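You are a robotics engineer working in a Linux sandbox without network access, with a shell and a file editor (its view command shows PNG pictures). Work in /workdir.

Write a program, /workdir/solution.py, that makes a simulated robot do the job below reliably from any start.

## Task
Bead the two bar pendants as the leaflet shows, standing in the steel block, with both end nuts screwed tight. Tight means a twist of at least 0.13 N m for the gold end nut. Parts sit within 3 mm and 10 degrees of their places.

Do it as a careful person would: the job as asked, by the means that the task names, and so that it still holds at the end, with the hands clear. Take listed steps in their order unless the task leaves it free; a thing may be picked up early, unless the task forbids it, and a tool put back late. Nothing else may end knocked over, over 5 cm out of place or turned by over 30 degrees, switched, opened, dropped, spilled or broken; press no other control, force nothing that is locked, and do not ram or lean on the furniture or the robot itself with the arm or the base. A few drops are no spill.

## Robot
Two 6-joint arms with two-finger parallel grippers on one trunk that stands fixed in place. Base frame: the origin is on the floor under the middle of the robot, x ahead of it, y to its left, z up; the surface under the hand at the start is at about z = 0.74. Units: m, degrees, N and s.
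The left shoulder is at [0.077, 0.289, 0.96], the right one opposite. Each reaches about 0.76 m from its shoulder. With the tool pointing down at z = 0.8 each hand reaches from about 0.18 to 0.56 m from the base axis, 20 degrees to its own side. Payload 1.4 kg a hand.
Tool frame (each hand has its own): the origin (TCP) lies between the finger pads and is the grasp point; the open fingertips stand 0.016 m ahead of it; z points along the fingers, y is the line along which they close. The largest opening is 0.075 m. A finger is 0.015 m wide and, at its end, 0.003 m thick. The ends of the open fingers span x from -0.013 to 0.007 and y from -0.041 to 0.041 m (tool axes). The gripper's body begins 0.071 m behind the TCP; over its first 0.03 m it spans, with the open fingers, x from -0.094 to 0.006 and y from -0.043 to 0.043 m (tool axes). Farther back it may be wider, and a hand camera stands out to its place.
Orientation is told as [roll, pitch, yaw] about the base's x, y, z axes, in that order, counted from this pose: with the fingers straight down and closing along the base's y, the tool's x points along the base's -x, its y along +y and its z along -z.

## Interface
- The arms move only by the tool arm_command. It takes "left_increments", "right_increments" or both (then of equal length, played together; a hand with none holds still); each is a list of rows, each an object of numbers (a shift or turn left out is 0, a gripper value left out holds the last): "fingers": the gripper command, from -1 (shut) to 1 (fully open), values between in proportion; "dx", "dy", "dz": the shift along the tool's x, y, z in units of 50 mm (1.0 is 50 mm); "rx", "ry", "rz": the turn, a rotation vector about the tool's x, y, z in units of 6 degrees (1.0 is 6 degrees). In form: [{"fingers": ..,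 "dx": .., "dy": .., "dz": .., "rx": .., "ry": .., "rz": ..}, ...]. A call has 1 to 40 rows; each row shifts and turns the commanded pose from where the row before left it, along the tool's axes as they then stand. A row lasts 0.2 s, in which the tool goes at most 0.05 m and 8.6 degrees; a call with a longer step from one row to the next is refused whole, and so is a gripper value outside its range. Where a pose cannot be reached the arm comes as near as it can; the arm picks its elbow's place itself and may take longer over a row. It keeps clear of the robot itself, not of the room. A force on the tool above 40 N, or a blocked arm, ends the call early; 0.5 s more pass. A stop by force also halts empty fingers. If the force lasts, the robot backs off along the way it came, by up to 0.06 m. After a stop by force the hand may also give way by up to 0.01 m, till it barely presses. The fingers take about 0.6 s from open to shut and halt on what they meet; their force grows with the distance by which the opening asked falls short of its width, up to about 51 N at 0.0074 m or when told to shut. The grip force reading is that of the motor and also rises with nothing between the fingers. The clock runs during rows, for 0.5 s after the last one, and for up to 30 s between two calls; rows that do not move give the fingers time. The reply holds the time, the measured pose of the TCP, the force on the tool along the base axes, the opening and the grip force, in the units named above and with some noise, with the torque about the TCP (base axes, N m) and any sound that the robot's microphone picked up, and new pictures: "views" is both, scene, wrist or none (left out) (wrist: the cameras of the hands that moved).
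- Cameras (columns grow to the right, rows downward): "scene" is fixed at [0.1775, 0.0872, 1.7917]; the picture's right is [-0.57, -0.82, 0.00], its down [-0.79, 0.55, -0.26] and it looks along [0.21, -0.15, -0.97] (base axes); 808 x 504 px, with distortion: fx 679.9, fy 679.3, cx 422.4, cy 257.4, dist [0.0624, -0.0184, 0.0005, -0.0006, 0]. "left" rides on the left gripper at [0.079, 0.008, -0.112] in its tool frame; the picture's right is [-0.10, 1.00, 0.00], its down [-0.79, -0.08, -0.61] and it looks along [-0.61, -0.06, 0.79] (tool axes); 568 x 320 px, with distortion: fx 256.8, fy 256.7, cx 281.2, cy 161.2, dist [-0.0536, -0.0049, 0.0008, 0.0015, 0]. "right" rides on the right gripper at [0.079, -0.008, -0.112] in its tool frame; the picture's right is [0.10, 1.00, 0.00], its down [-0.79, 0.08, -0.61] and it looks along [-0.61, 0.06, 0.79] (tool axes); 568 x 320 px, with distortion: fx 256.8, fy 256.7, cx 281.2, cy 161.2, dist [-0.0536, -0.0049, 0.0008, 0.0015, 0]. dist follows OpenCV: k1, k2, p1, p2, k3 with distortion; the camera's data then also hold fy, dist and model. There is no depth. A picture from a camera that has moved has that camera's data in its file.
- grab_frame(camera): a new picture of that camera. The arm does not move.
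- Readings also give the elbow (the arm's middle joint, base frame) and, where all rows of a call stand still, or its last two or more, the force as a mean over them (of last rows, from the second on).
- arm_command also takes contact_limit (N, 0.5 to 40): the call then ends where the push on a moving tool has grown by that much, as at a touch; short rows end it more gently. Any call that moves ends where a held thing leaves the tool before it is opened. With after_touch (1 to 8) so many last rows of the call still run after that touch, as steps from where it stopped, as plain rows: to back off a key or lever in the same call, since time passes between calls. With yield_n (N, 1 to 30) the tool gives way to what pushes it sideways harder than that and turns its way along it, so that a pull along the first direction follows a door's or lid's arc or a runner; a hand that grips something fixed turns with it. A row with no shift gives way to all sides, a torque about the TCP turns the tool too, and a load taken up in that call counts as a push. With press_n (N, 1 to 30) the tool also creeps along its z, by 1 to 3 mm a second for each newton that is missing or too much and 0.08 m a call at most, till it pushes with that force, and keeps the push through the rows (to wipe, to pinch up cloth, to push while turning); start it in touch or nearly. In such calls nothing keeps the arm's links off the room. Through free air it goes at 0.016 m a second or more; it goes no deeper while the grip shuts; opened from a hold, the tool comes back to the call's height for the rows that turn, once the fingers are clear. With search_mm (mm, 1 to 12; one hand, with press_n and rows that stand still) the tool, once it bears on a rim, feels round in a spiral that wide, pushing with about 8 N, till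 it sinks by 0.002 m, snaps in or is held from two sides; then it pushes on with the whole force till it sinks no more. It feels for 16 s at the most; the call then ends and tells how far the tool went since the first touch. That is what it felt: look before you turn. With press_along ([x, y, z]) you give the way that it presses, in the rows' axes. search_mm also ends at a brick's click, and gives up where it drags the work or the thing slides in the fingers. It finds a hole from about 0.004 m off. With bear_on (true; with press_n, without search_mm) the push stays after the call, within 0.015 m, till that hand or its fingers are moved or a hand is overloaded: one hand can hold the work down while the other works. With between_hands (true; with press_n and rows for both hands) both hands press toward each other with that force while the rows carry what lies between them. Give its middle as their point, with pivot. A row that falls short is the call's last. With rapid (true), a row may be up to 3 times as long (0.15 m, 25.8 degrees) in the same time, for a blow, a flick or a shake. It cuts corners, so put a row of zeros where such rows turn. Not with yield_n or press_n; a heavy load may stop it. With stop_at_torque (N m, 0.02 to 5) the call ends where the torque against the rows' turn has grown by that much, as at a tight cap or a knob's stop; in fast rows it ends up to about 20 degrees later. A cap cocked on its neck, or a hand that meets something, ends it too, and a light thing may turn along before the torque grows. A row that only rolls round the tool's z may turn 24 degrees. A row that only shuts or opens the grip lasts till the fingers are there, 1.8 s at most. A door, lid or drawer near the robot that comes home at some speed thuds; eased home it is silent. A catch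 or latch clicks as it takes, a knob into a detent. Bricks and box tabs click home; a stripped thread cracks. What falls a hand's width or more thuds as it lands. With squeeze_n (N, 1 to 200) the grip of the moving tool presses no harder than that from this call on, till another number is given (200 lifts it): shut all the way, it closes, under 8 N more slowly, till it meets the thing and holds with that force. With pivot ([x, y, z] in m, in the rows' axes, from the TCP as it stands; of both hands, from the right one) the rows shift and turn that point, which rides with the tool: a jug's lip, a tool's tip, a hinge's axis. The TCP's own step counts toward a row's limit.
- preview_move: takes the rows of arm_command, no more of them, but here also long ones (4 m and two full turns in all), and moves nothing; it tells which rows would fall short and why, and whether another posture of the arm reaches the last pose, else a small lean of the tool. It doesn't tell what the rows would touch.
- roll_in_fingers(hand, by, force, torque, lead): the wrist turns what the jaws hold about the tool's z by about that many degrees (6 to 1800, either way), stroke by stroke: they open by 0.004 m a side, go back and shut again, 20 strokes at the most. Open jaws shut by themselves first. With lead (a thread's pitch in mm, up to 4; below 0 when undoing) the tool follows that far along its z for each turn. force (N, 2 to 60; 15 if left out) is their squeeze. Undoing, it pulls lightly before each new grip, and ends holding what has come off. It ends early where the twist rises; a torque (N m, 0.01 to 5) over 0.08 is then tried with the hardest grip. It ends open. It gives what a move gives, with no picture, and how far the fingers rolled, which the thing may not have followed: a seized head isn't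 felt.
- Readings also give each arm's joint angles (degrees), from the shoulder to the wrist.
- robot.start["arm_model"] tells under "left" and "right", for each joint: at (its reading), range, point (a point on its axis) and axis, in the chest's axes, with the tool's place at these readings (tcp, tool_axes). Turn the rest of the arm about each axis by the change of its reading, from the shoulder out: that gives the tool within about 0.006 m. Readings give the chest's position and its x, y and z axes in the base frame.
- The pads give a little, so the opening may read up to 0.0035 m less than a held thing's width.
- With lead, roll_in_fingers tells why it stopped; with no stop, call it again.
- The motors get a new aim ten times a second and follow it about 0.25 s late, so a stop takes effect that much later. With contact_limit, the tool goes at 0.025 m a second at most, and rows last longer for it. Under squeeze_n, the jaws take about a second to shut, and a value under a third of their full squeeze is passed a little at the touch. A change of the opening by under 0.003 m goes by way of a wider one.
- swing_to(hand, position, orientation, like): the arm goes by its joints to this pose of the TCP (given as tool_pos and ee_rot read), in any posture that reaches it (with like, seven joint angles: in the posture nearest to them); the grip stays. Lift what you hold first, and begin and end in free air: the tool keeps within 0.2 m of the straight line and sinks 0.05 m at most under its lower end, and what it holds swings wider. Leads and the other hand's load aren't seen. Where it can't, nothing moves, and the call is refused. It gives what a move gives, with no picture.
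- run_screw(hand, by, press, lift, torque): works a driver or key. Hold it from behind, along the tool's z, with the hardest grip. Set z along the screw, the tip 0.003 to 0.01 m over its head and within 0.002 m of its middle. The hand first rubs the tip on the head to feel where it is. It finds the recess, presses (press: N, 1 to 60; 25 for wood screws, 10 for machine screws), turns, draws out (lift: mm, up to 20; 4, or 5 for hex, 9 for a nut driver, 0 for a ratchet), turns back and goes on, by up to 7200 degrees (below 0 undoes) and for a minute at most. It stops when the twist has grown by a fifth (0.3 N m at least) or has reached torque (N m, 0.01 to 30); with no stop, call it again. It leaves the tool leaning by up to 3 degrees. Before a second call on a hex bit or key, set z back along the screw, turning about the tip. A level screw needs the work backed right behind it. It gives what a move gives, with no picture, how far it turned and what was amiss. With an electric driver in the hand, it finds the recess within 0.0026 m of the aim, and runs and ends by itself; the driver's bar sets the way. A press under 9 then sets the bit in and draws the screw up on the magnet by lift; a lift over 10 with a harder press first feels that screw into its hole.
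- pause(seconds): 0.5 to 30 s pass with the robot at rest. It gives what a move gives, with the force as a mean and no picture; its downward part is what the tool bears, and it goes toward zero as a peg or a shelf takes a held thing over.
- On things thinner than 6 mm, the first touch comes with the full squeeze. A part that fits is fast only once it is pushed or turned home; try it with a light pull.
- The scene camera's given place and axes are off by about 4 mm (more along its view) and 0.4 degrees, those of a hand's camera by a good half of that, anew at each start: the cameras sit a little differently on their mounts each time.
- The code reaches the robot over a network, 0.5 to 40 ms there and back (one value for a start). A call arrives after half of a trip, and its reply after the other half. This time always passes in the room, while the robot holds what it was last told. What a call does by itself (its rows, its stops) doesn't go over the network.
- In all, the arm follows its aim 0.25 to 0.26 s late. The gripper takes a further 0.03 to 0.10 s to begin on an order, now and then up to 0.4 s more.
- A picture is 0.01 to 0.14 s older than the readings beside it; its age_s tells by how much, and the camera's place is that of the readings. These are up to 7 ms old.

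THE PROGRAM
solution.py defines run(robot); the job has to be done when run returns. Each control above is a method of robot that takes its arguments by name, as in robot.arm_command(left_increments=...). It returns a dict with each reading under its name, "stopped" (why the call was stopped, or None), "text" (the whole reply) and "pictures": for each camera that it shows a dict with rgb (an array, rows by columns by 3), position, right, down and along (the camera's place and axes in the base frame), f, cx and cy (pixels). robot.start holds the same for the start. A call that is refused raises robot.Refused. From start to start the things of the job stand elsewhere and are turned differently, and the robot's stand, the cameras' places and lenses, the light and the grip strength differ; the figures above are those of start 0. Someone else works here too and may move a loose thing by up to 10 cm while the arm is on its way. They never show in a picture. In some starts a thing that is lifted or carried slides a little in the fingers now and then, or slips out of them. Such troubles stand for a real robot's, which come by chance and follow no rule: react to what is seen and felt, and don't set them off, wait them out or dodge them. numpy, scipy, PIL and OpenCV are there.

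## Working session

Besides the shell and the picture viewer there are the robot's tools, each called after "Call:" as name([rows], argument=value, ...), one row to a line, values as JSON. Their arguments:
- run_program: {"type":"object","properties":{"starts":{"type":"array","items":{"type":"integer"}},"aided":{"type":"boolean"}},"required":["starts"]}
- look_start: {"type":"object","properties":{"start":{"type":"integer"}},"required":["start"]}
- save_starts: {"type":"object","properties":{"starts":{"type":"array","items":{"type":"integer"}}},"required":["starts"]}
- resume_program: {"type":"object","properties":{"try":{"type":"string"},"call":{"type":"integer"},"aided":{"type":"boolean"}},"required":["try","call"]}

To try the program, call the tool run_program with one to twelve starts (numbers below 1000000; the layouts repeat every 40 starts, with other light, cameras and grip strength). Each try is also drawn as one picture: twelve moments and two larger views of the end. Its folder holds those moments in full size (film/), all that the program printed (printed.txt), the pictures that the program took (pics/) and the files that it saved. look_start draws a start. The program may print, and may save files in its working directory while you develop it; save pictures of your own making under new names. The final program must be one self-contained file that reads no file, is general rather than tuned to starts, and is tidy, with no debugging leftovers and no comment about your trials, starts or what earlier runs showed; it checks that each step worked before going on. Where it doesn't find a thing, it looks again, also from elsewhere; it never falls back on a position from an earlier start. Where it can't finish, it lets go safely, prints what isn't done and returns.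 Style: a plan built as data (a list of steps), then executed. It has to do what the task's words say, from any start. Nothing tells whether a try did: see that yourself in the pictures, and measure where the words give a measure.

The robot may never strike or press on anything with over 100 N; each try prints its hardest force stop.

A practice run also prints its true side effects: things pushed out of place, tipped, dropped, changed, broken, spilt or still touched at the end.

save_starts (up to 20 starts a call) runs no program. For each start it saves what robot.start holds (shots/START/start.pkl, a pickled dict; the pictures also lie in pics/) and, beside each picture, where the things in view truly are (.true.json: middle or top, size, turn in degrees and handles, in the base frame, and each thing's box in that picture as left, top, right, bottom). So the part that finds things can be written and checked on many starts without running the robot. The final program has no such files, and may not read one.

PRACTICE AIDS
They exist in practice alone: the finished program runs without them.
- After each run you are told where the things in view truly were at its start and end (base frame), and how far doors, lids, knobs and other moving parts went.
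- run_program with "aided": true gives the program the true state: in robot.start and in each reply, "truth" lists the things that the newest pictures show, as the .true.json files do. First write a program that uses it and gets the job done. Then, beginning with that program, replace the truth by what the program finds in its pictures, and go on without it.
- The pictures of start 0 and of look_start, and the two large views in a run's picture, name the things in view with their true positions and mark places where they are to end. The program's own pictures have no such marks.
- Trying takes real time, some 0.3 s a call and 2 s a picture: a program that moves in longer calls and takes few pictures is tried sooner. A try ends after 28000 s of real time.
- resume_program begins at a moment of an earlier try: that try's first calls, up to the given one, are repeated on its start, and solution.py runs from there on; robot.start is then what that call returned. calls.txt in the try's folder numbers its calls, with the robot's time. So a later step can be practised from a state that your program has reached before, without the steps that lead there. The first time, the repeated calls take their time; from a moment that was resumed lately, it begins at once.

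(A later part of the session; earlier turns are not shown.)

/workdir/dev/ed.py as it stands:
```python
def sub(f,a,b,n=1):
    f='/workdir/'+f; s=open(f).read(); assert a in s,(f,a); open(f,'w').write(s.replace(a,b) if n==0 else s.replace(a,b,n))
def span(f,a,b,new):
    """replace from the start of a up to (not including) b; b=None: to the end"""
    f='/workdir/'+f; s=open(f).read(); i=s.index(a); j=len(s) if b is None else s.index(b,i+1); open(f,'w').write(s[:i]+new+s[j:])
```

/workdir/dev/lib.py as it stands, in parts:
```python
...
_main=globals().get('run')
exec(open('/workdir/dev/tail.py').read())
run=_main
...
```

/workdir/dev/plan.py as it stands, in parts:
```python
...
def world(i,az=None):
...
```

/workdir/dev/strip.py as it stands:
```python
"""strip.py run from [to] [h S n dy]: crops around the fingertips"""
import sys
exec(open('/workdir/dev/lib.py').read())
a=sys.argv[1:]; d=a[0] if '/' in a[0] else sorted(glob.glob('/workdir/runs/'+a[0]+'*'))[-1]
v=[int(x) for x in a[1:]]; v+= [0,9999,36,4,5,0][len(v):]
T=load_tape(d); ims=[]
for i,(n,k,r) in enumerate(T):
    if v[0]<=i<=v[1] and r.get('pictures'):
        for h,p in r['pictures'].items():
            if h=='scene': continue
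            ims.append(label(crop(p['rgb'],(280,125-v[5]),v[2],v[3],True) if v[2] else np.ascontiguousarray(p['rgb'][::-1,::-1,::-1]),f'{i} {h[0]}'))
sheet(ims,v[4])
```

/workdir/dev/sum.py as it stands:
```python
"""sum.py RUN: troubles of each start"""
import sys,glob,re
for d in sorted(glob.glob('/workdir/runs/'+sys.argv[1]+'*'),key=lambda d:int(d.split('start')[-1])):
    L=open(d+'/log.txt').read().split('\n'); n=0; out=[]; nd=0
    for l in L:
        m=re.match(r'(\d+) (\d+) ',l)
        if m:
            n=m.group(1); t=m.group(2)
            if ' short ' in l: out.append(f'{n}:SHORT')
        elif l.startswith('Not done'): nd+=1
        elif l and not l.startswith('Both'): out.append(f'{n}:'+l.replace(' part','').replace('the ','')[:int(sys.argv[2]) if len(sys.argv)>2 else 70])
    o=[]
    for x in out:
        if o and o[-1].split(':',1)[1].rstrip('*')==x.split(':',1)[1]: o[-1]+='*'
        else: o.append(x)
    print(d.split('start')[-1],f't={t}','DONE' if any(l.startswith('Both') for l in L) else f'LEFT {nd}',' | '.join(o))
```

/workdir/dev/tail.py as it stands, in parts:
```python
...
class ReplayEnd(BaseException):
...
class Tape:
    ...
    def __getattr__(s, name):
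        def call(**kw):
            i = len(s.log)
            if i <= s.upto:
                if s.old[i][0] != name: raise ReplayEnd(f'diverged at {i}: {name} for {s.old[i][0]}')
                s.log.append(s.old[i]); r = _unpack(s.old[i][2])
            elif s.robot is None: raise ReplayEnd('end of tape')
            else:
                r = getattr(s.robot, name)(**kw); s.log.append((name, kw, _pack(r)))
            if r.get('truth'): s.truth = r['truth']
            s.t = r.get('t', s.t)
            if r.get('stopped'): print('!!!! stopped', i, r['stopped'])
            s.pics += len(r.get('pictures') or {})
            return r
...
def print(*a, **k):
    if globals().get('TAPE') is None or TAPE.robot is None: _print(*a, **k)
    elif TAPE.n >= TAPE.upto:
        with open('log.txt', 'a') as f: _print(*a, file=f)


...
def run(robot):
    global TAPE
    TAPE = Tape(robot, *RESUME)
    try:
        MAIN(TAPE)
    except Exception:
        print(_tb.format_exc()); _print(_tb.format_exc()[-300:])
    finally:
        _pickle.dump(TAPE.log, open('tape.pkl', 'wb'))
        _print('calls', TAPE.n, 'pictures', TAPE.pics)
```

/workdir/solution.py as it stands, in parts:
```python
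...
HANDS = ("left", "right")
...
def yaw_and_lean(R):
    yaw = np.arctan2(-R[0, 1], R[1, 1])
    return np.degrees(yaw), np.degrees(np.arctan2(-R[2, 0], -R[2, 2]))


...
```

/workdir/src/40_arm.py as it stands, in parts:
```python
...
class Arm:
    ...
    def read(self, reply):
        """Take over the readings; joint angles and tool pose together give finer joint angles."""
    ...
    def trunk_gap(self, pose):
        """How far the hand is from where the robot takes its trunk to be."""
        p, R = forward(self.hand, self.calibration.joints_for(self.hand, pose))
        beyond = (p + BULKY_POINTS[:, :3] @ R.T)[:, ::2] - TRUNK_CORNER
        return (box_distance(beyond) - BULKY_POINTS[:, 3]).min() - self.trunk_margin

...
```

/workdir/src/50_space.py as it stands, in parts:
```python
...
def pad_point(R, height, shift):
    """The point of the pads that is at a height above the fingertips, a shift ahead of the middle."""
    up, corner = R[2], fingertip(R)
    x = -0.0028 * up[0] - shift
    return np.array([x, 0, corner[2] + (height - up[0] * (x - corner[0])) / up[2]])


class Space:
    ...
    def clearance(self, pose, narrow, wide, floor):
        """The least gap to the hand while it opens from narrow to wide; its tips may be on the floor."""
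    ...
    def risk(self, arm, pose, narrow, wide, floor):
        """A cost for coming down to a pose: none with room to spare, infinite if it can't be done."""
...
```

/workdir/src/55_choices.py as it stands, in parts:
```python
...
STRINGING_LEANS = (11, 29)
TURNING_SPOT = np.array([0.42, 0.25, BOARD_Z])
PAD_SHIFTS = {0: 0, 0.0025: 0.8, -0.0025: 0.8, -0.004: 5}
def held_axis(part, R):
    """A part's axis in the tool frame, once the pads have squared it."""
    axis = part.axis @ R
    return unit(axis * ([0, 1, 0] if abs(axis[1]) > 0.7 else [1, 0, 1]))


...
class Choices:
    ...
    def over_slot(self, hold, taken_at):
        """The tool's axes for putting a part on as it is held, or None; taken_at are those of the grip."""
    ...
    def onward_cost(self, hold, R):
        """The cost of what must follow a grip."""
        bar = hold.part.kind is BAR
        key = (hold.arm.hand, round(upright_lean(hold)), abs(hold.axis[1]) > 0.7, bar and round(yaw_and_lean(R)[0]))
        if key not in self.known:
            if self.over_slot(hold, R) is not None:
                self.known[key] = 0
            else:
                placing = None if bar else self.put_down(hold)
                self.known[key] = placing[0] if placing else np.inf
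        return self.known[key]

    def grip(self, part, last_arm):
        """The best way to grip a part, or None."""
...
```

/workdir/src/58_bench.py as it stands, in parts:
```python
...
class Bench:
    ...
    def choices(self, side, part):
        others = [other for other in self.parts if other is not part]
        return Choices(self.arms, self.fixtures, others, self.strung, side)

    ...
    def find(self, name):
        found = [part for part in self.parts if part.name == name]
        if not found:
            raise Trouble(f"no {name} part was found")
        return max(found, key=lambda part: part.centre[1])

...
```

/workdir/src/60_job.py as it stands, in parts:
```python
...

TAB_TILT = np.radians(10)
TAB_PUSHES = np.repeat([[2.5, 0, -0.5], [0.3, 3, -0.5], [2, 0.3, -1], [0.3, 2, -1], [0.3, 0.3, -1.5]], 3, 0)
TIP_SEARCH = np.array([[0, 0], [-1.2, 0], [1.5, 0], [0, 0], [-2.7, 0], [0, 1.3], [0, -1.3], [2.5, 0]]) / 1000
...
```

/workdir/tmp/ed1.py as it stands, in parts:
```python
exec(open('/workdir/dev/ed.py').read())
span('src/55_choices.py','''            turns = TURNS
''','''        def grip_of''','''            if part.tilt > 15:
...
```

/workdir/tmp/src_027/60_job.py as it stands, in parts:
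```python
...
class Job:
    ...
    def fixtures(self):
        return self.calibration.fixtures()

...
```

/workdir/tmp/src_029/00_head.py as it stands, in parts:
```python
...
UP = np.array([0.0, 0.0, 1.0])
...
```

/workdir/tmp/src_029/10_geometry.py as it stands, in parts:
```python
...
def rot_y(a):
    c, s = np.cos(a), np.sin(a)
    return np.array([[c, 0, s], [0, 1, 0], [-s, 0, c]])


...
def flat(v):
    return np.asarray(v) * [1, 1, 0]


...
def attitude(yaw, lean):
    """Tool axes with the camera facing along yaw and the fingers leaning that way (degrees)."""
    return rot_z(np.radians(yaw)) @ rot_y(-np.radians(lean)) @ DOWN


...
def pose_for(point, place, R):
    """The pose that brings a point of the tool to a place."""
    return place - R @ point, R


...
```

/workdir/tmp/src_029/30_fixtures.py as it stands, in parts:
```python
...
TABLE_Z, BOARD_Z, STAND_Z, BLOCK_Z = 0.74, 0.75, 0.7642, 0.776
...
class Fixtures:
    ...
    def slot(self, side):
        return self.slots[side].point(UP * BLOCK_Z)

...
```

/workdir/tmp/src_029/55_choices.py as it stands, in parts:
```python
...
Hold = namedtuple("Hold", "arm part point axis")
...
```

```bash
cd /workdir && cat > tmp/e1.py <<'E'
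exec(open('/workdir/dev/ed.py').read())
sub('src/55_choices.py','''            if self.over_slot(hold, R) is not None:
                self.known[key] = 0
''','''            upright = self.over_slot(hold, R)
            if upright is not None:
                tilted = pose_for(hold.point, self.fixtures.slot(self.side), upright @ rot_y(-TAB_TILT))
                self.known[key] = 3 * bar * max(0, 1 - hold.arm.trunk_gap(tilted) / 0.025)
''')
sub('src/60_job.py','TAB_TILT = np.radians(10)\n','')
sub('src/55_choices.py','TURNING_SPOT = ','TAB_TILT = np.radians(10)\nTURNING_SPOT = ')
sub('dev/tail.py','''            if r.get('stopped')''','''            if s.robot and s.t > 2000: raise ReplayEnd('cut off')
            if r.get('stopped')''')
sub('dev/tail.py','    except Exception:','    except (Exception, ReplayEnd):')
E
python3 tmp/e1.py; (python3 -u dev/plan.py $(seq 0 2 38) > tmp/p1.txt 2>&1 &); timeout 570 python3 -u dev/plan.py $(seq 1 2 39) > tmp/p2.txt; sleep 20; sort -n tmp/p1.txt tmp/p2.txt | tee tmp/plan_all.txt
```

```text
0 wh:r28 Tl19/27 Tr19/27 7s
1 re:r28 gr:l25 bl:l25 Tr17/27 Tr24/15 5s
2 re:l-15>-15,l21 ye:l-7>-7,l21 wh:r25 bl:r-7>-7,r21 nu:r25 Tr24/15 Tr24/15 18s
3 ba:r25 bl:l28 ye:r38>38,r25 nu:r25 Tl24/15 Tl17/27 10s
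4 wh:l-7>-7,l21 bl:l25 ye:r17 bl:r-7>-7,r21 nu:r28 Tr24/15 Tr24/15 11s
5 gr:l25 Tr24/15 Tr24/15 5s
6 wh:l25 bl:l25 ye:r33>33,r21 wh:r28 Tr22/15 Tr24/15 9s
7 bl129:r12>-28(169),r21 Tr24/15 Tr24/15 5s
8 gr:l28 bl:l25 bl:l25 ye:l25 wh:r38>38,r21 Tr17/27 Tr24/15 7s
9 re:r25 wh:l25 Tr24/15 Tr24/15 6s
10 wh:l25 bl:l21>21,r21 bl:l25 ye:r28 Tr22/15 Tr24/15 21s
11 gr:l25 bl:l25 ye:r12 Tr24/15 nu129:r17>-22(90),r45>-28(17),r21 Tr24/15 22s
12 Tl24/15 Tl24/15 7s
13 bl:l45>45,r21 bl:l21>21,r21 ye:l21>21,r21 bl:l33>33,r21 Tr24/15 Tr24/15 44s
14 wh90:l-28>45(163),l21 bl:l-7>-7,l21 Tr24/15 Tr24/15 14s
15 gr:l25 bl:l33>33,l25 ye:l25 wh:r25 Tr17/27 nu90:r17e>12(90),l45>-28(17),r21 Tr24/15 17s
16 re:r-22>-15(7),r21 bl:r25 bl:r45>42(3),r21 ye:r17 bl:r-15>-15,r17 nu:r25 Tr24/15 nu90:r21e>12(90),r38>-28(24),r21 Tr24/15 38s
17 re:l17 gr:l25 wh:r28 Tr24/15 Tr24/15 8s
18 gr:r28 bl:l25 bl:l45>45,l21 wh:r17 bl:l25 Tr17/27 Tr24/15 12s
19 gr:l21>21,r21 wh:l25 bl:l25 wh:r38>38,r21 Tr22/15 Tr24/15 26s
20 bl:l-15>-15,l21 ye:l-7>-7,l21 wh90:l42>-28(20),l21 Tl24/15 nu129:r6>42(93),l45>-28(17),l21 Tl24/15 24s
21 bl:l17 Tl24/15 Tr24/15 6s
22 Tr24/15 Tr24/15 7s
23 wh:l25 bl:r28 bl:l25 ye:l21>21,r21 Tr24/15 Tr24/15 26s
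24 wh:r12 bl:l-7>-7,l21 wh:l25 Tl24/15 Tr24/15 14s
25 wh:r33>33,r21 bl:l25 bl:l25 wh:r25 Tl24/15 nu90:r21e>12(90),r38>-28(24),r21 Tr24/15 14s
26 Tl24/15 Tr24/15 6s
27 bl129:l-0>-28(157),r21 bl90:r-0e>12(90),r42>-28(160),r17 Tr24/15 Tr24/15 10s
28 gr90:r45>-28(17),r21 wh:l28 Tl19/27 Tr19/27 6s
29 re:l25 gr:r25 ye:r17 Tr24/15 Tr24/15 6s
30 bl:l-7>-7,l21 ye:r28 Tr24/15 Tr24/15 8s
31 re:r25 gr:l17 nu90:r21e>12(90),r-28>45(17),r21 Tl24/15 Tl24/15 18s
32 wh:l25 bl:l21>21,r21 bl:l25 wh:l28 Tr22/15 Tr24/15 22s
33 gr:r25 Tr24/15 Tr24/15 9s
34 gr:l-7>-7,l21 Tr24/15 Tr24/15 18s
35 bl:l-7>-7,l21 ye:l28 Tl24/15 Tr24/15 13s
36 re:r28 wh:l25 Tl24/15 Tr24/15 17s
37 Tr24/15 nu129:r17>-22(90),r45>-28(17),r21 Tr24/15 42s
38 re:r25 wh:l-7>-7,l21 bl:r25 Tr24/15 Tr24/15 12s
39 Tl24/15 Tr24/15 3s
```

```bash
cd /workdir && cat > tmp/q.py <<'E'
__name__='x'
exec(open('/workdir/dev/plan.py').read())
job=world(16); F=job.fixtures; part=job.find('bar'); ch=job.choices('left',part); arm=job.arms['right']
for lean in (12,17,21):
    R=attitude(0,lean); point=pad_point(R,0.0055,0); h=Hold(arm,part,point,held_axis(part,R))
    pose=pose_for(point,flat(part.centre)+(STAND_Z+.0055)*UP,R)
    print(lean,ch.space.risk(arm,pose,.013,.027,STAND_Z),ch.onward_cost(h,R),ch.space.clearance(pose,.013,.027,STAND_Z))
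E
python3 tmp/q.py; git status 2>/dev/null | head -1; diff -rq src tmp/src_029
```

```text
12 0.0 0 0.020724975589352098
17 0.0 0.6913894599140215 0.022055840506403343
21 0.0 1.301486558551125 0.023354573619846497
Files src/35_parts.py and tmp/src_029/35_parts.py differ
Files src/40_arm.py and tmp/src_029/40_arm.py differ
Files src/50_space.py and tmp/src_029/50_space.py differ
Files src/55_choices.py and tmp/src_029/55_choices.py differ
Files src/58_bench.py and tmp/src_029/58_bench.py differ
Files src/60_job.py and tmp/src_029/60_job.py differ
Files src/90_plan.py and tmp/src_029/90_plan.py differ
```

```bash
cd /workdir && python3 - <<'E'
exec(open('/workdir/dev/ed.py').read())
sub('src/55_choices.py','upright @ rot_y(-TAB_TILT)','rot_y(-TAB_TILT) @ upright')
E
cat > tmp/q.py <<'E'
__name__='x'
exec(open('/workdir/dev/plan.py').read())
for L in (16,22):
  job=world(L); F=job.fixtures
  for side in HANDS:
    part=job.find('bar'); ch=job.choices(side,part); g=ch.grip(part,job.arm); job.arm=g.arm
    print(L,side,g.arm.hand,np.round(yaw_and_lean(g.R)),g.arm.trunk_gap(pose_for(g.point,F.slot(side),rot_y(-TAB_TILT)@g.R))); job.parts.remove(part); job.strung[side].append('bar')
E
python3 tmp/q.py; grep -h "grip bar" runs/02[6-9]*/log.txt | sed -E 's/.*(left|right) (\[[^]]*\]).*/\1 \2/' | sort | uniq -c | sort -rn | head; python3 dev/build.py; python3 - <<'E'
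import re
s=open('/workdir/solution.py').read(); print(len(s.split('\n')), max(map(len,s.split('\n'))))
E
```

```text
16 left right [30. 21.] 0.026886762307667886
16 right right [-30.  21.] 0.02695643663747231
22 left right [30. 21.] 0.026886762307667886
22 right right [-30.  21.] 0.02695643663747231
     15 right [15. 21.]
     11 right [ 0. 21.]
     10 right [-0. 21.]
      4 right [17. 21.]
      2 right [30. 21.]
      2 right [-15.  21.]
      2 right [ 2. 21.]
      2 right [ 1. 21.]
2178 141
```

Call:
run_program(starts=[176,180,211,197,182,191,213,201,187,214,188,215], aided=true)

```text
start 176: the program ran to its end; ended at 491 s after 174 calls; force stops 0; side effects: none; picture: runs/030_start176/film.png
truly, at the start (base frame, m): gold pendant bar middle [0.375, -0.27, 0.79], turned -90.0 degrees; red bead middle [0.192, -0.049, 0.746], turned -145.0 degrees; white bead middle [0.243, -0.034, 0.756], turned 63.0 degrees; black bead middle [0.184, 0.148, 0.746], turned 86.0 degrees; white bead middle [0.278, -0.239, 0.756], turned -13.0 degrees; gold pendant bar middle [0.375, -0.33, 0.79], turned -90.0 degrees; green bead middle [0.411, 0.084, 0.756], turned 6.0 degrees; blue bead middle [0.498, 0.012, 0.746], turned -95.0 degrees; yellow bead middle [0.432, 0.05, 0.756], turned 2.0 degrees; blue bead middle [0.198, -0.189, 0.746], turned 81.0 degrees; gold end nut middle [0.346, -0.192, 0.758], turned -31.0 degrees; gold end nut middle [0.338, -0.418, 0.746], turned -180.0 degrees; purple bead middle [0.27, 0.122, 0.756], turned -90.0 degrees; pink bead middle [0.325, 0.17, 0.756], turned -90.0 degrees; steel beading block middle [0.335, -0.1, 0.763], turned -90.0 degrees; grey beading board middle [0.325, -0.1, 0.752], turned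 -90.0 degrees
truly, at the end (base frame, m): gold pendant bar middle [0.334, -0.065, 0.802], turned -90.0 degrees; red bead middle [0.192, -0.049, 0.746], turned -145.0 degrees; white bead middle [0.243, -0.034, 0.756], turned 63.0 degrees; black bead middle [0.184, 0.148, 0.746], turned 86.0 degrees; white bead middle [0.278, -0.239, 0.756], turned -13.0 degrees; gold pendant bar middle [0.335, -0.135, 0.802], turned -90.0 degrees; green bead middle [0.411, 0.084, 0.756], turned 6.0 degrees; blue bead middle [0.498, 0.012, 0.746], turned -95.0 degrees; yellow bead middle [0.432, 0.05, 0.756], turned 2.0 degrees; blue bead middle [0.198, -0.189, 0.746], turned 81.0 degrees; gold end nut middle [0.346, -0.192, 0.758], turned -31.0 degrees; gold end nut middle [0.338, -0.418, 0.746], turned -180.0 degrees; pink bead middle [0.325, 0.17, 0.756], turned -90.0 degrees; yellow polishing cloth middle [0.49, 0.427, 0.757]; purple bead middle [0.27, 0.122, 0.756], turned -90.0 degrees; steel beading block middle [0.335, -0.1, 0.763], turned -90.0 degrees
calls 174 pictures 77

start 180: the program ran to its end; ended at 461 s after 172 calls; force stops 0; side effects: none; picture: runs/030_start180/film.png
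truly, at the start (base frame, m): gold pendant bar middle [0.425, -0.12, 0.79], turned -90.0 degrees; red bead middle [0.317, -0.023, 0.756], turned -1.0 degrees; white bead middle [0.542, 0.116, 0.747], turned 88.0 degrees; black bead middle [0.222, 0.281, 0.746], turned 127.0 degrees; white bead middle [0.276, 0.294, 0.756], turned 31.0 degrees; gold pendant bar middle [0.425, -0.18, 0.79], turned -90.0 degrees; green bead middle [0.467, 0.26, 0.756], turned -147.0 degrees; blue bead middle [0.342, -0.086, 0.756], turned 129.0 degrees; yellow bead middle [0.211, -0.109, 0.746], turned -108.0 degrees; blue bead middle [0.244, -0.046, 0.746], turned -12.0 degrees; gold end nut middle [0.484, -0.097, 0.758], turned -22.0 degrees; gold end nut middle [0.424, -0.28, 0.747], turned -10.0 degrees; purple bead middle [0.32, 0.272, 0.756], turned -90.0 degrees; pink bead middle [0.375, 0.32, 0.756], turned -90.0 degrees; steel beading block middle [0.385, 0.05, 0.763], turned -90.0 degrees; grey beading board middle [0.375, 0.05, 0.752], turned -90.0 degrees
truly, at the end (base frame, m): gold pendant bar middle [0.385, 0.085, 0.802], turned -88.0 degrees; red bead middle [0.317, -0.023, 0.756], turned -1.0 degrees; white bead middle [0.542, 0.116, 0.747], turned 88.0 degrees; black bead middle [0.222, 0.281, 0.746], turned 127.0 degrees; white bead middle [0.276, 0.294, 0.756], turned 31.0 degrees; gold pendant bar middle [0.363, -0.187, 0.757], turned 88.0 degrees; blue bead middle [0.342, -0.086, 0.756], turned 129.0 degrees; yellow bead middle [0.211, -0.109, 0.746], turned -108.0 degrees; blue bead middle [0.244, -0.046, 0.746], turned -12.0 degrees; gold end nut middle [0.484, -0.097, 0.758], turned -22.0 degrees; gold end nut middle [0.424, -0.28, 0.747], turned -10.0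 degrees; purple bead middle [0.32, 0.272, 0.756], turned -90.0 degrees; pink bead middle [0.375, 0.32, 0.756], turned -90.0 degrees; teal display cloth middle [0.555, -0.485, 0.766]; yellow polishing cloth middle [0.54, 0.577, 0.757]
calls 172 pictures 79

start 211: the program ran to its end; ended at 1078 s after 505 calls; force stops 0; side effects: none; picture: runs/030_start211/film.png
truly, at the start (base frame, m): gold pendant bar middle [0.475, -0.27, 0.79], turned -90.0 degrees; red bead middle [0.275, -0.03, 0.746], turned -136.0 degrees; white bead middle [0.508, 0.075, 0.756], turned 131.0 degrees; black bead middle [0.366, -0.095, 0.756], turned 32.0 degrees; white bead middle [0.512, 0.022, 0.756], turned 73.0 degrees; gold pendant bar middle [0.475, -0.33, 0.79], turned -90.0 degrees; green bead middle [0.523, 0.139, 0.756], turned -61.0 degrees; blue bead middle [0.346, -0.034, 0.756], turned -125.0 degrees; yellow bead middle [0.489, -0.109, 0.756], turned 88.0 degrees; blue bead middle [0.488, 0.267, 0.746], turned 139.0 degrees; gold end nut middle [0.41, -0.21, 0.758], turned 90.0 degrees; gold end nut middle [0.413, -0.43, 0.747], turned 146.0 degrees; steel beading block middle [0.435, -0.1, 0.763], turned -90.0 degrees; grey beading board middle [0.425, -0.1, 0.752], turned -90.0 degrees; purple bead middle [0.37, 0.122, 0.756], turned -90.0 degrees; pink bead middle [0.425, 0.17, 0.756], turned -90.0 degrees
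truly, at the end (base frame, m): gold pendant bar middle [0.435, -0.065, 0.802], turned -95.0 degrees; red bead middle [0.435, -0.065, 0.791], turned -175.0 degrees; white bead middle [0.435, -0.065, 0.802], turned 106.0 degrees; black bead middle [0.435, -0.065, 0.814], turned 27.0 degrees; white bead middle [0.435, -0.065, 0.826], turned 56.0 degrees; gold pendant bar middle [0.435, -0.135, 0.802], turned -95.0 degrees; green bead middle [0.434, -0.135, 0.791], turned -101.0 degrees; blue bead middle [0.435, -0.135, 0.826], turned -148.0 degrees; yellow bead middle [0.435, -0.135, 0.814], turned 107.0 degrees; blue bead middle [0.435, -0.135, 0.802], turned 85.0 degrees; gold end nut middle [0.435, -0.065, 0.84], turned 60.0 degrees; gold end nut middle [0.435, -0.135, 0.84], turned -98.0 degrees; pink bead middle [0.425, 0.17, 0.756], turned -90.0 degrees; purple bead middle [0.37, 0.122, 0.756], turned -90.0 degrees; yellow polishing cloth middle [0.59, 0.427, 0.757]; grey beading board middle [0.425, -0.1, 0.752], turned -90.0 degrees
calls 505 pictures 103

start 197: the program ran to its end; ended at 1538 s after 675 calls; force stops 0; side effects: none; picture: runs/030_start197/film.png
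truly, at the start (base frame, m): gold pendant bar middle [0.425, -0.27, 0.79], turned -90.0 degrees; red bead middle [0.44, 0.187, 0.756], turned -115.0 degrees; white bead middle [0.527, -0.064, 0.746], turned -152.0 degrees; black bead middle [0.575, 0.129, 0.746], turned 29.0 degrees; white bead middle [0.471, 0.011, 0.756], turned -57.0 degrees; gold pendant bar middle [0.425, -0.33, 0.79], turned -90.0 degrees; green bead middle [0.239, -0.209, 0.746], turned 103.0 degrees; blue bead middle [0.453, -0.048, 0.756], turned -9.0 degrees; yellow bead middle [0.241, 0.224, 0.746], turned 166.0 degrees; blue bead middle [0.255, -0.008, 0.746], turned 92.0 degrees; gold end nut middle [0.327, -0.219, 0.758], turned 171.0 degrees; gold end nut middle [0.412, -0.431, 0.747], turned -147.0 degrees; purple bead middle [0.32, 0.122, 0.756], turned -90.0 degrees; pink bead middle [0.375, 0.17, 0.756], turned -90.0 degrees; steel beading block middle [0.385, -0.1, 0.763], turned -90.0 degrees; grey beading board middle [0.375, -0.1, 0.752], turned -90.0 degrees
truly, at the end (base frame, m): gold pendant bar middle [0.385, -0.065, 0.802], turned -95.0 degrees; red bead middle [0.385, -0.065, 0.791], turned 175.0 degrees; white bead middle [0.385, -0.065, 0.826], turned -88.0 degrees; black bead middle [0.385, -0.065, 0.814], turned -30.0 degrees; white bead middle [0.385, -0.065, 0.802], turned -39.0 degrees; gold pendant bar middle [0.384, -0.135, 0.802], turned -95.0 degrees; green bead middle [0.384, -0.135, 0.791], turned -159.0 degrees; blue bead middle [0.384, -0.135, 0.826], turned -8.0 degrees; yellow bead middle [0.384, -0.135, 0.814], turned 96.0 degrees; blue bead middle [0.384, -0.135, 0.802], turned -168.0 degrees; gold end nut middle [0.385, -0.065, 0.84], turned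 148.0 degrees; gold end nut middle [0.384, -0.135, 0.84], turned -4.0 degrees; pink bead middle [0.375, 0.17, 0.756], turned -90.0 degrees; purple bead middle [0.32, 0.122, 0.756], turned -90.0 degrees; yellow polishing cloth middle [0.54, 0.427, 0.757]; steel beading block middle [0.385, -0.1, 0.763], turned -90.0 degrees
calls 675 pictures 186

start 182: the program ran to its end; ended at 1125 s after 536 calls; force stops 0; side effects: none; picture: runs/030_start182/film.png
truly, at the start (base frame, m): gold pendant bar middle [0.375, -0.27, 0.79], turned -90.0 degrees; red bead middle [0.482, 0.16, 0.746], turned -168.0 degrees; white bead middle [0.289, -0.003, 0.756], turned -74.0 degrees; black bead middle [0.478, 0.126, 0.746], turned -158.0 degrees; white bead middle [0.482, -0.033, 0.746], turned 116.0 degrees; gold pendant bar middle [0.375, -0.33, 0.79], turned -90.0 degrees; green bead middle [0.252, 0.052, 0.756], turned -92.0 degrees; blue bead middle [0.467, -0.277, 0.746], turned 106.0 degrees; yellow bead middle [0.372, -0.01, 0.756], turned 126.0 degrees; blue bead middle [0.429, -0.094, 0.756], turned 110.0 degrees; gold end nut middle [0.424, -0.252, 0.758], turned 176.0 degrees; gold end nut middle [0.341, -0.378, 0.758], turned 112.0 degrees; steel beading block middle [0.335, -0.1, 0.763], turned -90.0 degrees; grey beading board middle [0.325, -0.1, 0.752], turned -90.0 degrees; purple bead middle [0.27, 0.122, 0.756], turned -90.0 degrees; pink bead middle [0.325, 0.17, 0.756], turned -90.0 degrees
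truly, at the end (base frame, m): gold pendant bar middle [0.335, -0.065, 0.802], turned -95.0 degrees; red bead middle [0.334, -0.065, 0.791], turned 143.0 degrees; white bead middle [0.335, -0.065, 0.802], turned -74.0 degrees; black bead middle [0.335, -0.065, 0.814], turned 119.0 degrees; white bead middle [0.335, -0.065, 0.826], turned 117.0 degrees; gold pendant bar middle [0.335, -0.135, 0.802], turned -94.0 degrees; green bead middle [0.334, -0.135, 0.791], turned -80.0 degrees; blue bead middle [0.335, -0.135, 0.826], turned 142.0 degrees; yellow bead middle [0.335, -0.135, 0.814], turned 96.0 degrees; blue bead middle [0.334, -0.135, 0.802], turned 92.0 degrees; gold end nut middle [0.335, -0.065, 0.84], turned 178.0 degrees; gold end nut middle [0.335, -0.135, 0.84], turned 94.0 degrees; pink bead middle [0.325, 0.17, 0.756], turned -90.0 degrees; purple bead middle [0.27, 0.122, 0.756], turned -90.0 degrees; yellow polishing cloth middle [0.49, 0.427, 0.757]; steel beading block middle [0.335, -0.1, 0.763], turned -90.0 degrees
calls 536 pictures 126

start 191: the program ran to its end; ended at 1122 s after 508 calls; force stops 0; side effects: none; picture: runs/030_start191/film.png
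truly, at the start (base frame, m): gold pendant bar middle [0.475, -0.12, 0.79], turned -90.0 degrees; red bead middle [0.379, 0.079, 0.756], turned -112.0 degrees; white bead middle [0.521, -0.001, 0.756], turned -90.0 degrees; black bead middle [0.615, 0.275, 0.746], turned 77.0 degrees; white bead middle [0.56, 0.275, 0.746], turned -6.0 degrees; gold pendant bar middle [0.475, -0.18, 0.79], turned -90.0 degrees; green bead middle [0.497, 0.067, 0.756], turned 13.0 degrees; blue bead middle [0.415, 0.236, 0.756], turned 102.0 degrees; yellow bead middle [0.33, 0.341, 0.756], turned -91.0 degrees; blue bead middle [0.509, 0.187, 0.756], turned 77.0 degrees; gold end nut middle [0.55, -0.112, 0.746], turned -114.0 degrees; gold end nut middle [0.408, -0.209, 0.758], turned -141.0 degrees; purple bead middle [0.37, 0.272, 0.756], turned -90.0 degrees; steel beading block middle [0.435, 0.05, 0.763], turned -90.0 degrees; pink bead middle [0.425, 0.32, 0.756], turned -90.0 degrees; grey beading board middle [0.425, 0.05, 0.752], turned -90.0 degrees
truly, at the end (base frame, m): gold pendant bar middle [0.435, 0.085, 0.802], turned -95.0 degrees; red bead middle [0.435, 0.085, 0.791], turned -124.0 degrees; white bead middle [0.435, 0.085, 0.826], turned -77.0 degrees; black bead middle [0.435, 0.085, 0.814], turned 38.0 degrees; white bead middle [0.435, 0.085, 0.802], turned -43.0 degrees; gold pendant bar middle [0.435, 0.015, 0.802], turned -95.0 degrees; green bead middle [0.435, 0.016, 0.791], turned 15.0 degrees; blue bead middle [0.435, 0.015, 0.802], turned 105.0 degrees; yellow bead middle [0.435, 0.015, 0.814], turned -136.0 degrees; blue bead middle [0.435, 0.015, 0.826], turned 44.0 degrees; gold end nut middle [0.435, 0.015, 0.84], turned -44.0 degrees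; gold end nut middle [0.435, 0.085, 0.84], turned -157.0 degrees; purple bead middle [0.37, 0.272, 0.756], turned -90.0 degrees; pink bead middle [0.425, 0.32, 0.756], turned -90.0 degrees; teal display cloth middle [0.605, -0.485, 0.766]; yellow polishing cloth middle [0.59, 0.577, 0.757]
calls 508 pictures 120

start 213: the program ran to its end; ended at 1249 s after 596 calls; force stops 0; side effects: none; picture: runs/030_start213/film.png
truly, at the start (base frame, m): gold pendant bar middle [0.525, -0.32, 0.79], turned -90.0 degrees; red bead middle [0.415, -0.185, 0.756], turned -107.0 degrees; white bead middle [0.384, -0.221, 0.756], turned -48.0 degrees; black bead middle [0.532, 0.225, 0.746], turned -159.0 degrees; white bead middle [0.413, -0.144, 0.756], turned -93.0 degrees; gold pendant bar middle [0.525, -0.38, 0.79], turned -90.0 degrees; green bead middle [0.341, -0.07, 0.746], turned -95.0 degrees; blue bead middle [0.621, 0.05, 0.746], turned -63.0 degrees; yellow bead middle [0.461, 0.208, 0.746], turned 163.0 degrees; blue bead middle [0.694, 0.075, 0.746], turned -44.0 degrees; gold end nut middle [0.423, -0.288, 0.758], turned 165.0 degrees; gold end nut middle [0.51, -0.458, 0.758], turned -41.0 degrees; purple bead middle [0.42, 0.072, 0.756], turned -90.0 degrees; pink bead middle [0.475, 0.12, 0.756], turned -90.0 degrees; steel beading block middle [0.485, -0.15, 0.763], turned -90.0 degrees; grey beading board middle [0.475, -0.15, 0.752], turned -90.0 degrees
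truly, at the end (base frame, m): gold pendant bar middle [0.485, -0.115, 0.802], turned -94.0 degrees; red bead middle [0.485, -0.114, 0.791], turned -100.0 degrees; white bead middle [0.485, -0.115, 0.826], turned -70.0 degrees; black bead middle [0.485, -0.115, 0.814], turned 161.0 degrees; white bead middle [0.485, -0.115, 0.802], turned -103.0 degrees; gold pendant bar middle [0.485, -0.185, 0.802], turned -95.0 degrees; green bead middle [0.484, -0.185, 0.791], turned -129.0 degrees; blue bead middle [0.484, -0.185, 0.802], turned -98.0 degrees; yellow bead middle [0.484, -0.185, 0.814], turned 108.0 degrees; blue bead middle [0.484, -0.185, 0.826], turned -82.0 degrees; gold end nut middle [0.485, -0.115, 0.84], turned 151.0 degrees; gold end nut middle [0.485, -0.185, 0.84], turned -78.0 degrees; pink bead middle [0.475, 0.12, 0.756], turned -90.0 degrees; purple bead middle [0.42, 0.072, 0.756], turned -90.0 degrees; grey beading board middle [0.475, -0.15, 0.752], turned -90.0 degrees; steel beading block middle [0.485, -0.15, 0.763], turned -90.0 degrees
calls 596 pictures 128

start 201: the program ran to its end; ended at 1065 s after 567 calls; force stops 0; side effects: none; picture: runs/030_start201/film.png
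truly, at the start (base frame, m): gold pendant bar middle [0.525, -0.22, 0.79], turned -90.0 degrees; red bead middle [0.618, -0.09, 0.746], turned -127.0 degrees; white bead middle [0.395, -0.113, 0.756], turned -168.0 degrees; black bead middle [0.315, 0.095, 0.746], turned -108.0 degrees; white bead middle [0.507, 0.14, 0.756], turned 167.0 degrees; gold pendant bar middle [0.525, -0.28, 0.79], turned -90.0 degrees; green bead middle [0.548, 0.046, 0.756], turned -146.0 degrees; blue bead middle [0.54, 0.336, 0.746], turned 81.0 degrees; yellow bead middle [0.393, 0.002, 0.756], turned -8.0 degrees; blue bead middle [0.32, 0.158, 0.746], turned 32.0 degrees; gold end nut middle [0.557, -0.146, 0.758], turned 104.0 degrees; gold end nut middle [0.558, -0.32, 0.758], turned 8.0 degrees; purple bead middle [0.42, 0.172, 0.756], turned -90.0 degrees; pink bead middle [0.475, 0.22, 0.756], turned -90.0 degrees; steel beading block middle [0.485, -0.05, 0.763], turned -90.0 degrees; grey beading board middle [0.475, -0.05, 0.752], turned -90.0 degrees
truly, at the end (base frame, m): gold pendant bar middle [0.485, -0.015, 0.802], turned -95.0 degrees; red bead middle [0.485, -0.015, 0.791], turned -113.0 degrees; white bead middle [0.486, -0.015, 0.826], turned -168.0 degrees; black bead middle [0.486, -0.015, 0.814], turned -104.0 degrees; white bead middle [0.485, -0.015, 0.802], turned 145.0 degrees; gold pendant bar middle [0.485, -0.085, 0.802], turned -94.0 degrees; green bead middle [0.485, -0.085, 0.791], turned -164.0 degrees; blue bead middle [0.485, -0.085, 0.802], turned 19.0 degrees; yellow bead middle [0.485, -0.085, 0.814], turned -33.0 degrees; blue bead middle [0.485, -0.085, 0.826], turned -7.0 degrees; gold end nut middle [0.485, -0.015, 0.84], turned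 69.0 degrees; gold end nut middle [0.485, -0.085, 0.84], turned -20.0 degrees
calls 567 pictures 93

start 187: the program ran to its end; ended at 1157 s after 501 calls; force stops 0; side effects: none; picture: runs/030_start187/film.png
truly, at the start (base frame, m): gold pendant bar middle [0.425, -0.27, 0.79], turned -90.0 degrees; red bead middle [0.458, -0.162, 0.756], turned -100.0 degrees; white bead middle [0.281, -0.203, 0.756], turned -16.0 degrees; black bead middle [0.533, 0.14, 0.746], turned -102.0 degrees; white bead middle [0.456, 0.036, 0.756], turned -79.0 degrees; gold pendant bar middle [0.425, -0.33, 0.79], turned -90.0 degrees; green bead middle [0.235, -0.006, 0.746], turned -97.0 degrees; blue bead middle [0.236, 0.194, 0.747], turned -60.0 degrees; yellow bead middle [0.468, -0.033, 0.756], turned -130.0 degrees; blue bead middle [0.497, -0.103, 0.747], turned 95.0 degrees; gold end nut middle [0.387, -0.205, 0.758], turned 45.0 degrees; gold end nut middle [0.482, -0.398, 0.758], turned 150.0 degrees; purple bead middle [0.32, 0.122, 0.756], turned -90.0 degrees; steel beading block middle [0.385, -0.1, 0.763], turned -90.0 degrees; pink bead middle [0.375, 0.17, 0.756], turned -90.0 degrees; grey beading board middle [0.375, -0.1, 0.752], turned -90.0 degrees
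truly, at the end (base frame, m): gold pendant bar middle [0.385, -0.065, 0.802], turned -95.0 degrees; red bead middle [0.385, -0.065, 0.791], turned -83.0 degrees; white bead middle [0.385, -0.065, 0.826], turned 5.0 degrees; black bead middle [0.385, -0.065, 0.814], turned -157.0 degrees; white bead middle [0.385, -0.065, 0.802], turned -84.0 degrees; gold pendant bar middle [0.384, -0.135, 0.802], turned -95.0 degrees; green bead middle [0.385, -0.135, 0.791], turned -170.0 degrees; blue bead middle [0.384, -0.135, 0.802], turned -14.0 degrees; yellow bead middle [0.385, -0.135, 0.814], turned -118.0 degrees; blue bead middle [0.385, -0.135, 0.826], turned 139.0 degrees; gold end nut middle [0.385, -0.065, 0.84], turned 21.0 degrees; gold end nut middle [0.384, -0.135, 0.84], turned 109.0 degrees; pink bead middle [0.375, 0.17, 0.756], turned -90.0 degrees; purple bead middle [0.32, 0.122, 0.756], turned -90.0 degrees; steel beading block middle [0.385, -0.1, 0.763], turned -90.0 degrees; grey beading board middle [0.375, -0.1, 0.752], turned -90.0 degrees
calls 501 pictures 110

start 214: the program ran to its end; ended at 992 s after 419 calls; force stops 0; side effects: none; picture: runs/030_start214/film.png
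truly, at the start (base frame, m): gold pendant bar middle [0.425, -0.17, 0.79], turned -90.0 degrees; red bead middle [0.477, 0.173, 0.756], turned -163.0 degrees; white bead middle [0.348, 0.343, 0.747], turned -178.0 degrees; black bead middle [0.299, 0.267, 0.756], turned 38.0 degrees; white bead middle [0.475, 0.125, 0.756], turned -61.0 degrees; gold pendant bar middle [0.425, -0.23, 0.79], turned -90.0 degrees; green bead middle [0.439, 0.361, 0.746], turned 71.0 degrees; blue bead middle [0.223, 0.145, 0.746], turned 4.0 degrees; yellow bead middle [0.447, 0.089, 0.756], turned -34.0 degrees; blue bead middle [0.244, 0.048, 0.746], turned 51.0 degrees; gold end nut middle [0.475, -0.111, 0.758], turned 6.0 degrees; gold end nut middle [0.512, -0.22, 0.748], turned 58.0 degrees; purple bead middle [0.32, 0.222, 0.756], turned -90.0 degrees; pink bead middle [0.375, 0.27, 0.756], turned -90.0 degrees; steel beading block middle [0.385, 0.0, 0.763], turned -90.0 degrees; grey beading board middle [0.375, 0.0, 0.752], turned -90.0 degrees
truly, at the end (base frame, m): gold pendant bar middle [0.385, 0.035, 0.802], turned -95.0 degrees; red bead middle [0.385, 0.035, 0.791], turned 165.0 degrees; white bead middle [0.385, 0.035, 0.802], turned -3.0 degrees; black bead middle [0.385, 0.035, 0.814], turned 21.0 degrees; white bead middle [0.385, 0.035, 0.826], turned -72.0 degrees; gold pendant bar middle [0.385, -0.035, 0.802], turned -95.0 degrees; green bead middle [0.385, -0.035, 0.791], turned 6.0 degrees; blue bead middle [0.384, -0.035, 0.826], turned 8.0 degrees; yellow bead middle [0.384, -0.035, 0.814], turned -55.0 degrees; blue bead middle [0.384, -0.035, 0.802], turned 93.0 degrees; gold end nut middle [0.385, 0.035, 0.84], turned -25.0 degrees; gold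 end nut middle [0.385, -0.035, 0.84], turned 41.0 degrees; purple bead middle [0.32, 0.222, 0.756], turned -90.0 degrees; teal display cloth middle [0.555, -0.535, 0.766]
calls 419 pictures 98

start 188: the program ran to its end; ended at 1193 s after 623 calls; force stops 0; side effects: none; picture: runs/030_start188/film.png
truly, at the start (base frame, m): gold pendant bar middle [0.525, -0.17, 0.79], turned -90.0 degrees; red bead middle [0.403, 0.007, 0.756], turned 99.0 degrees; white bead middle [0.632, 0.143, 0.746], turned -41.0 degrees; black bead middle [0.375, 0.202, 0.756], turned -130.0 degrees; white bead middle [0.521, -0.119, 0.756], turned -63.0 degrees; gold pendant bar middle [0.525, -0.23, 0.79], turned -90.0 degrees; green bead middle [0.31, 0.241, 0.747], turned -99.0 degrees; blue bead middle [0.309, 0.107, 0.746], turned -167.0 degrees; yellow bead middle [0.424, -0.075, 0.756], turned -34.0 degrees; blue bead middle [0.544, 0.361, 0.746], turned 45.0 degrees; gold end nut middle [0.564, -0.08, 0.758], turned -93.0 degrees; gold end nut middle [0.442, -0.262, 0.758], turned -54.0 degrees; purple bead middle [0.42, 0.222, 0.756], turned -90.0 degrees; pink bead middle [0.475, 0.27, 0.756], turned -90.0 degrees; steel beading block middle [0.485, 0.0, 0.763], turned -90.0 degrees; grey beading board middle [0.475, 0.0, 0.752], turned -90.0 degrees
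truly, at the end (base frame, m): gold pendant bar middle [0.485, 0.035, 0.802], turned -95.0 degrees; red bead middle [0.485, 0.035, 0.791], turned 108.0 degrees; white bead middle [0.485, 0.035, 0.802], turned -60.0 degrees; black bead middle [0.485, 0.035, 0.814], turned -141.0 degrees; white bead middle [0.485, 0.035, 0.826], turned -45.0 degrees; gold pendant bar middle [0.485, -0.035, 0.802], turned -95.0 degrees; green bead middle [0.484, -0.035, 0.791], turned -38.0 degrees; blue bead middle [0.484, -0.035, 0.826], turned 160.0 degrees; yellow bead middle [0.484, -0.035, 0.814], turned -30.0 degrees; blue bead middle [0.484, -0.035, 0.802], turned 3.0 degrees; gold end nut middle [0.485, 0.035, 0.84], turned -129.0 degrees; gold end nut middle [0.485, -0.035, 0.84], turned -85.0 degrees; purple bead middle [0.42, 0.222, 0.756], turned -90.0 degrees; pink bead middle [0.475, 0.27, 0.756], turned -90.0 degrees
calls 623 pictures 101

start 215: the program ran to its end; ended at 1210 s after 636 calls; force stops 0; side effects: none; picture: runs/030_start215/film.png
truly, at the start (base frame, m): gold pendant bar middle [0.525, -0.22, 0.79], turned -90.0 degrees; red bead middle [0.333, 0.233, 0.746], turned 6.0 degrees; white bead middle [0.336, 0.038, 0.746], turned -143.0 degrees; black bead middle [0.453, 0.142, 0.756], turned -80.0 degrees; white bead middle [0.577, -0.074, 0.756], turned 108.0 degrees; gold pendant bar middle [0.525, -0.28, 0.79], turned -90.0 degrees; green bead middle [0.521, 0.053, 0.756], turned -26.0 degrees; blue bead middle [0.379, -0.002, 0.756], turned 33.0 degrees; yellow bead middle [0.52, 0.135, 0.756], turned 29.0 degrees; blue bead middle [0.598, 0.021, 0.746], turned -117.0 degrees; gold end nut middle [0.51, -0.144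, 0.758], turned 93.0 degrees; gold end nut middle [0.597, -0.333, 0.746], turned 88.0 degrees; purple bead middle [0.42, 0.172, 0.756], turned -90.0 degrees; steel beading block middle [0.485, -0.05, 0.763], turned -90.0 degrees; grey beading board middle [0.475, -0.05, 0.752], turned -90.0 degrees
truly, at the end (base frame, m): gold pendant bar middle [0.485, -0.015, 0.802], turned -95.0 degrees; red bead middle [0.485, -0.015, 0.791], turned -22.0 degrees; white bead middle [0.485, -0.015, 0.802], turned -138.0 degrees; black bead middle [0.485, -0.015, 0.814], turned -93.0 degrees; white bead middle [0.485, -0.015, 0.826], turned 98.0 degrees; gold pendant bar middle [0.485, -0.085, 0.802], turned -95.0 degrees; green bead middle [0.484, -0.085, 0.791], turned -45.0 degrees; blue bead middle [0.484, -0.085, 0.802], turned 25.0 degrees; yellow bead middle [0.485, -0.085, 0.814], turned -4.0 degrees; blue bead middle [0.485, -0.085, 0.826], turned -155.0 degrees; gold end nut middle [0.485, -0.015, 0.84], turned 55.0 degrees; gold end nut middle [0.485, -0.085, 0.84], turned -4.0 degrees; purple bead middle [0.42, 0.172, 0.756], turned -90.0 degrees; pink bead middle [0.475, 0.22, 0.756], turned -90.0 degrees
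calls 636 pictures 105
```

```bash
cd /workdir && python3 dev/sum.py 030 | cut -c1-600; grep -c AGAIN runs/030*/log.txt | tr '\n' ' '; echo; grep -H SLID runs/030*/log.txt | cut -c10-60
```

```text
176 t=465 LEFT 12 63:string red (left): there is no way to grip red*****
180 t=444 LEFT 13 47:!!!! stopped 48 stopped in row 11 (right hand): held thing left tool;  | 48:SHORT | 48:seat bar (right): right arm was stopped on its way | 71:seat bar (right): bar is not where it was seen****
182 t=1116 DONE 141:string black (left): black is not where it was seen | 247:string black (left): black is not in its place
187 t=1148 DONE 
188 t=1182 DONE 
191 t=1112 DONE 70:string red (left): red is not where it was seen
197 t=1529 DONE 240:string white (left): white is not in its place**
201 t=1056 DONE 
211 t=1069 DONE 
213 t=1240 DONE 160:string blue (right): fingers do not hold the
214 t=982 DONE 
215 t=1201 DONE 
runs/030_start176/log.txt:0 runs/030_start180/log.txt:0 runs/030_start182/log.txt:0 runs/030_start187/log.txt:0 runs/030_start188/log.txt:1 runs/030_start191/log.txt:0 runs/030_start197/log.txt:1 runs/030_start201/log.txt:2 runs/030_start211/log.txt:1 runs/030_start213/log.txt:0 runs/030_start214/log.txt:0 runs/030_start215/log.txt:0 
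start180/log.txt:30 92 SLID 0.8749999999999971 0.26
start182/log.txt:226 410 SLID 2.2496516896149537 0.
start187/log.txt:66 155 SLID 2.2497855364227606 0.9
start187/log.txt:102 216 SLID 2.1246401670313713 0.
start188/log.txt:181 359 SLID 1.875192073017583 0.5
start197/log.txt:215 413 SLID 1.4999999999999953 0.
start197/log.txt:289 566 SLID 3.501700335665354 0.2
start197/log.txt:342 675 SLID 6.498148601017196 0.2
start211/log.txt:398 809 SLID 3.120523220966193 0.4
start213/log.txt:410 765 SLID 1.8749999999999958 0.
```

```bash
cd /workdir && awk '/seat bar right 0/,0' runs/030_start180/log.txt | grep -v -E "line up|colour|look |survey|^[0-9]+ [0-9]+ bar " | cut -c1-170 | head -60
```

```text
40 107 ===== seat bar right 0
40 107 grip bar [ 398.37 -188.54  768.7 ] right [12. 21.] [ 1.   0.  13.6] True
41 112 sighted bar [0.32 0.21 0.  ] 0.47 [ 398.69 -188.33  768.7 ]
44 116 touch 0.2
45 117 seen at -0.3
45 117 sighted bar [ 0.23 -0.07  0.  ] 0.47 [ 398.92 -188.4   768.7 ]
45 117 off [ 1.73 -0.8   0.25]
46 118 shut 13.0
47 120 hold [-0.96  0.13 15.38] [-0.7   0.12  0.26] 0.27
!!!! stopped 48 stopped in row 11 (right hand): the held thing left the tool; the commanded pose is now the measured one
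48 123 short []
seat bar (right): the right arm was stopped on its way
49 124 ===== seat bar right 1
68 166 parts bar[ 402. -129.] red[299. -26.] blue[320. -90.] blue[225. -45.] yellow[ 187. -106.] green[463. 249.] pink[374. 313.] purple[317. 267.] black[219. 281.] nut[ 
68 166 grip bar [ 401.51 -128.62  768.7 ] left [-48.  21.] [ 1.   0.  13.6] True
71 180 sighted bar [ 1.58 -0.51  0.  ] 0.16 [ 403.09 -129.13  768.7 ]
seat bar (right): the bar part is not where it was seen
71 180 ===== seat bar right 2
92 226 parts bar[ 398. -189.] red[298. -26.] blue[320. -90.] blue[225. -45.] black[219. 283.] purple[317. 269.] yellow[ 188. -106.] pink[374. 314.] green[463. 249.] white
92 226 grip bar [ 398.37 -188.54  768.7 ] right [12. 21.] [ 1.   0.  13.6] True
93 240 sighted bar [-4.19 -0.35  0.  ] 0.16 [ 394.18 -188.89  768.7 ]
seat bar (right): the bar part is not where it was seen
93 240 ===== seat bar right 3
99 253 board [ 0.37  0.02  0.    0.37  0.06  0.    0.37 -0.02  0.    0.38  0.01 -0.05  0.38  0.05 -0.05] [0.9  0.9  0.   0.   0.97]
99 253 board at [360.5   44.09  -3.  ]
117 310 parts bar[ 402. -129.] blue[320. -90.] blue[225. -45.] yellow[ 187. -106.] black[219. 283.] red[299. -25.] green[462. 250.] purple[317. 269.] pink[373. 314.] nut[
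117 310 grip bar [ 401.52 -128.59  768.7 ] right [27. 21.] [ 1.   0.  13.6] True
118 324 sighted bar [0.78 0.47 0.  ] 0.15 [ 402.3  -128.12  768.7 ]
seat bar (right): the bar part is not where it was seen
118 324 ===== seat bar right 4
133 364 parts bar[ 398. -189.] red[299. -26.] blue[320. -90.] blue[225. -45.] pink[374. 314.] black[220. 283.] green[463. 250.] yellow[ 188. -106.] purple[317. 268.] nut[
133 364 grip bar [ 398.38 -188.51  768.7 ] right [12. 21.] [ 1.   0.  13.6] True
136 384 sighted bar [-4.23 -0.26  0.  ] 0.17 [ 394.15 -188.77  768.7 ]
seat bar (right): the bar part is not where it was seen
136 384 ===== seat bar right 5
157 429 parts bar[ 402. -129.] red[299. -25.] blue[321. -90.] blue[225. -45.] yellow[ 188. -106.] green[463. 249.] pink[374. 312.] purple[317. 267.] black[220. 281.] nut[
157 429 grip bar [ 401.52 -128.59  768.7 ] left [-48.  21.] [ 1.   0.  13.6] True
160 444 sighted bar [ 1.32 -0.8   0.  ] 0.14 [ 402.83 -129.39  768.7 ]
seat bar (right): the bar part is not where it was seen
Not done: seat bar (right)
Not done: string red (left)
Not done: string green (right)
Not done: string white (left)
Not done: string blue (right)
Not done: string black (left)
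Not done: string yellow (right)
Not done: string white (left)
Not done: string blue (right)
Not done: cap nut (left)
Not done: tighten nut (left)
Not done: cap nut (right)
Not done: tighten nut (right)
```

```bash
cd /workdir && grep -h -m1 "board at" runs/029*/log.txt runs/030*/log.txt | cut -d' ' -f5- | tr '\n' ' '; echo; grep -E "board|parts" runs/030_start176/log.txt | cut -c1-260 | head -5; python3 dev/strip.py 030_start180 46 71 0 1 3
```

```text
[480.98 -51.54   0.  ] [365.64  -1.76   0.  ] [387.96 -49.25   0.  ] [ 430.68 -100.31    0.  ] [ 472.09 -150.9     0.  ] [384.67  -2.94   0.  ] [318.8  -99.59   0.  ] [366.23  51.78   0.  ] [426.14   7.02   1.5 ] [380.32 -95.02   1.5 ] [411.79 -99.45   1.5 ] [472.52 -46.04   0.  ] [ 317.18 -104.38    0.  ] [360.49  44.06  -3.  ] [ 326.57 -101.75    0.  ] [ 364.17 -105.52    0.  ] [483.28   0.37   0.  ] [414.73  41.39   0.  ] [365.9  -97.55   1.5 ] [480.25 -51.29   0.  ] [ 441.5  -102.62    0.  ] [ 472.39 -149.39    0.  ] [384.63  -2.87   0.  ] [476.89 -47.28   1.5 ] 
6 13 board [ 0.32 -0.12  0.    0.32 -0.08  0.    0.32 -0.15  0.    0.34 -0.13 -0.1   0.34 -0.1  -0.13] [0.96 0.96 0.   0.   0.  ]
6 13 board at [ 317.18 -104.38    0.  ]
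24 67 parts bar[ 367. -335.] bar[ 367. -275.] red[184. -53.] pink[317. 166.] blue[ 190. -193.] blue[491.   8.] yellow[425.  46.] black[177. 145.] purple[262. 117.] white[235. -38.] green[403.  80.] white[ 270. -243.] nut[ 339. -196.] nut[ 331. -423.]
82 194 parts blue[491.   8.] red[184. -54.] blue[ 190. -193.] pink[316. 165.] yellow[425.  45.] green[403.  79.] white[ 270. -243.] white[235. -38.] black[177. 142.] purple[262. 115.] nut[ 338. -197.] nut[ 332. -422.]
105 259 parts blue[491.   8.] purple[262. 118.] pink[317. 165.] green[403.  80.] yellow[424.  46.] white[235. -38.] blue[ 190. -193.] white[ 271. -244.] black[176. 144.] nut[ 339. -197.] red[185. -54.] nut[ 331. -423.]
```

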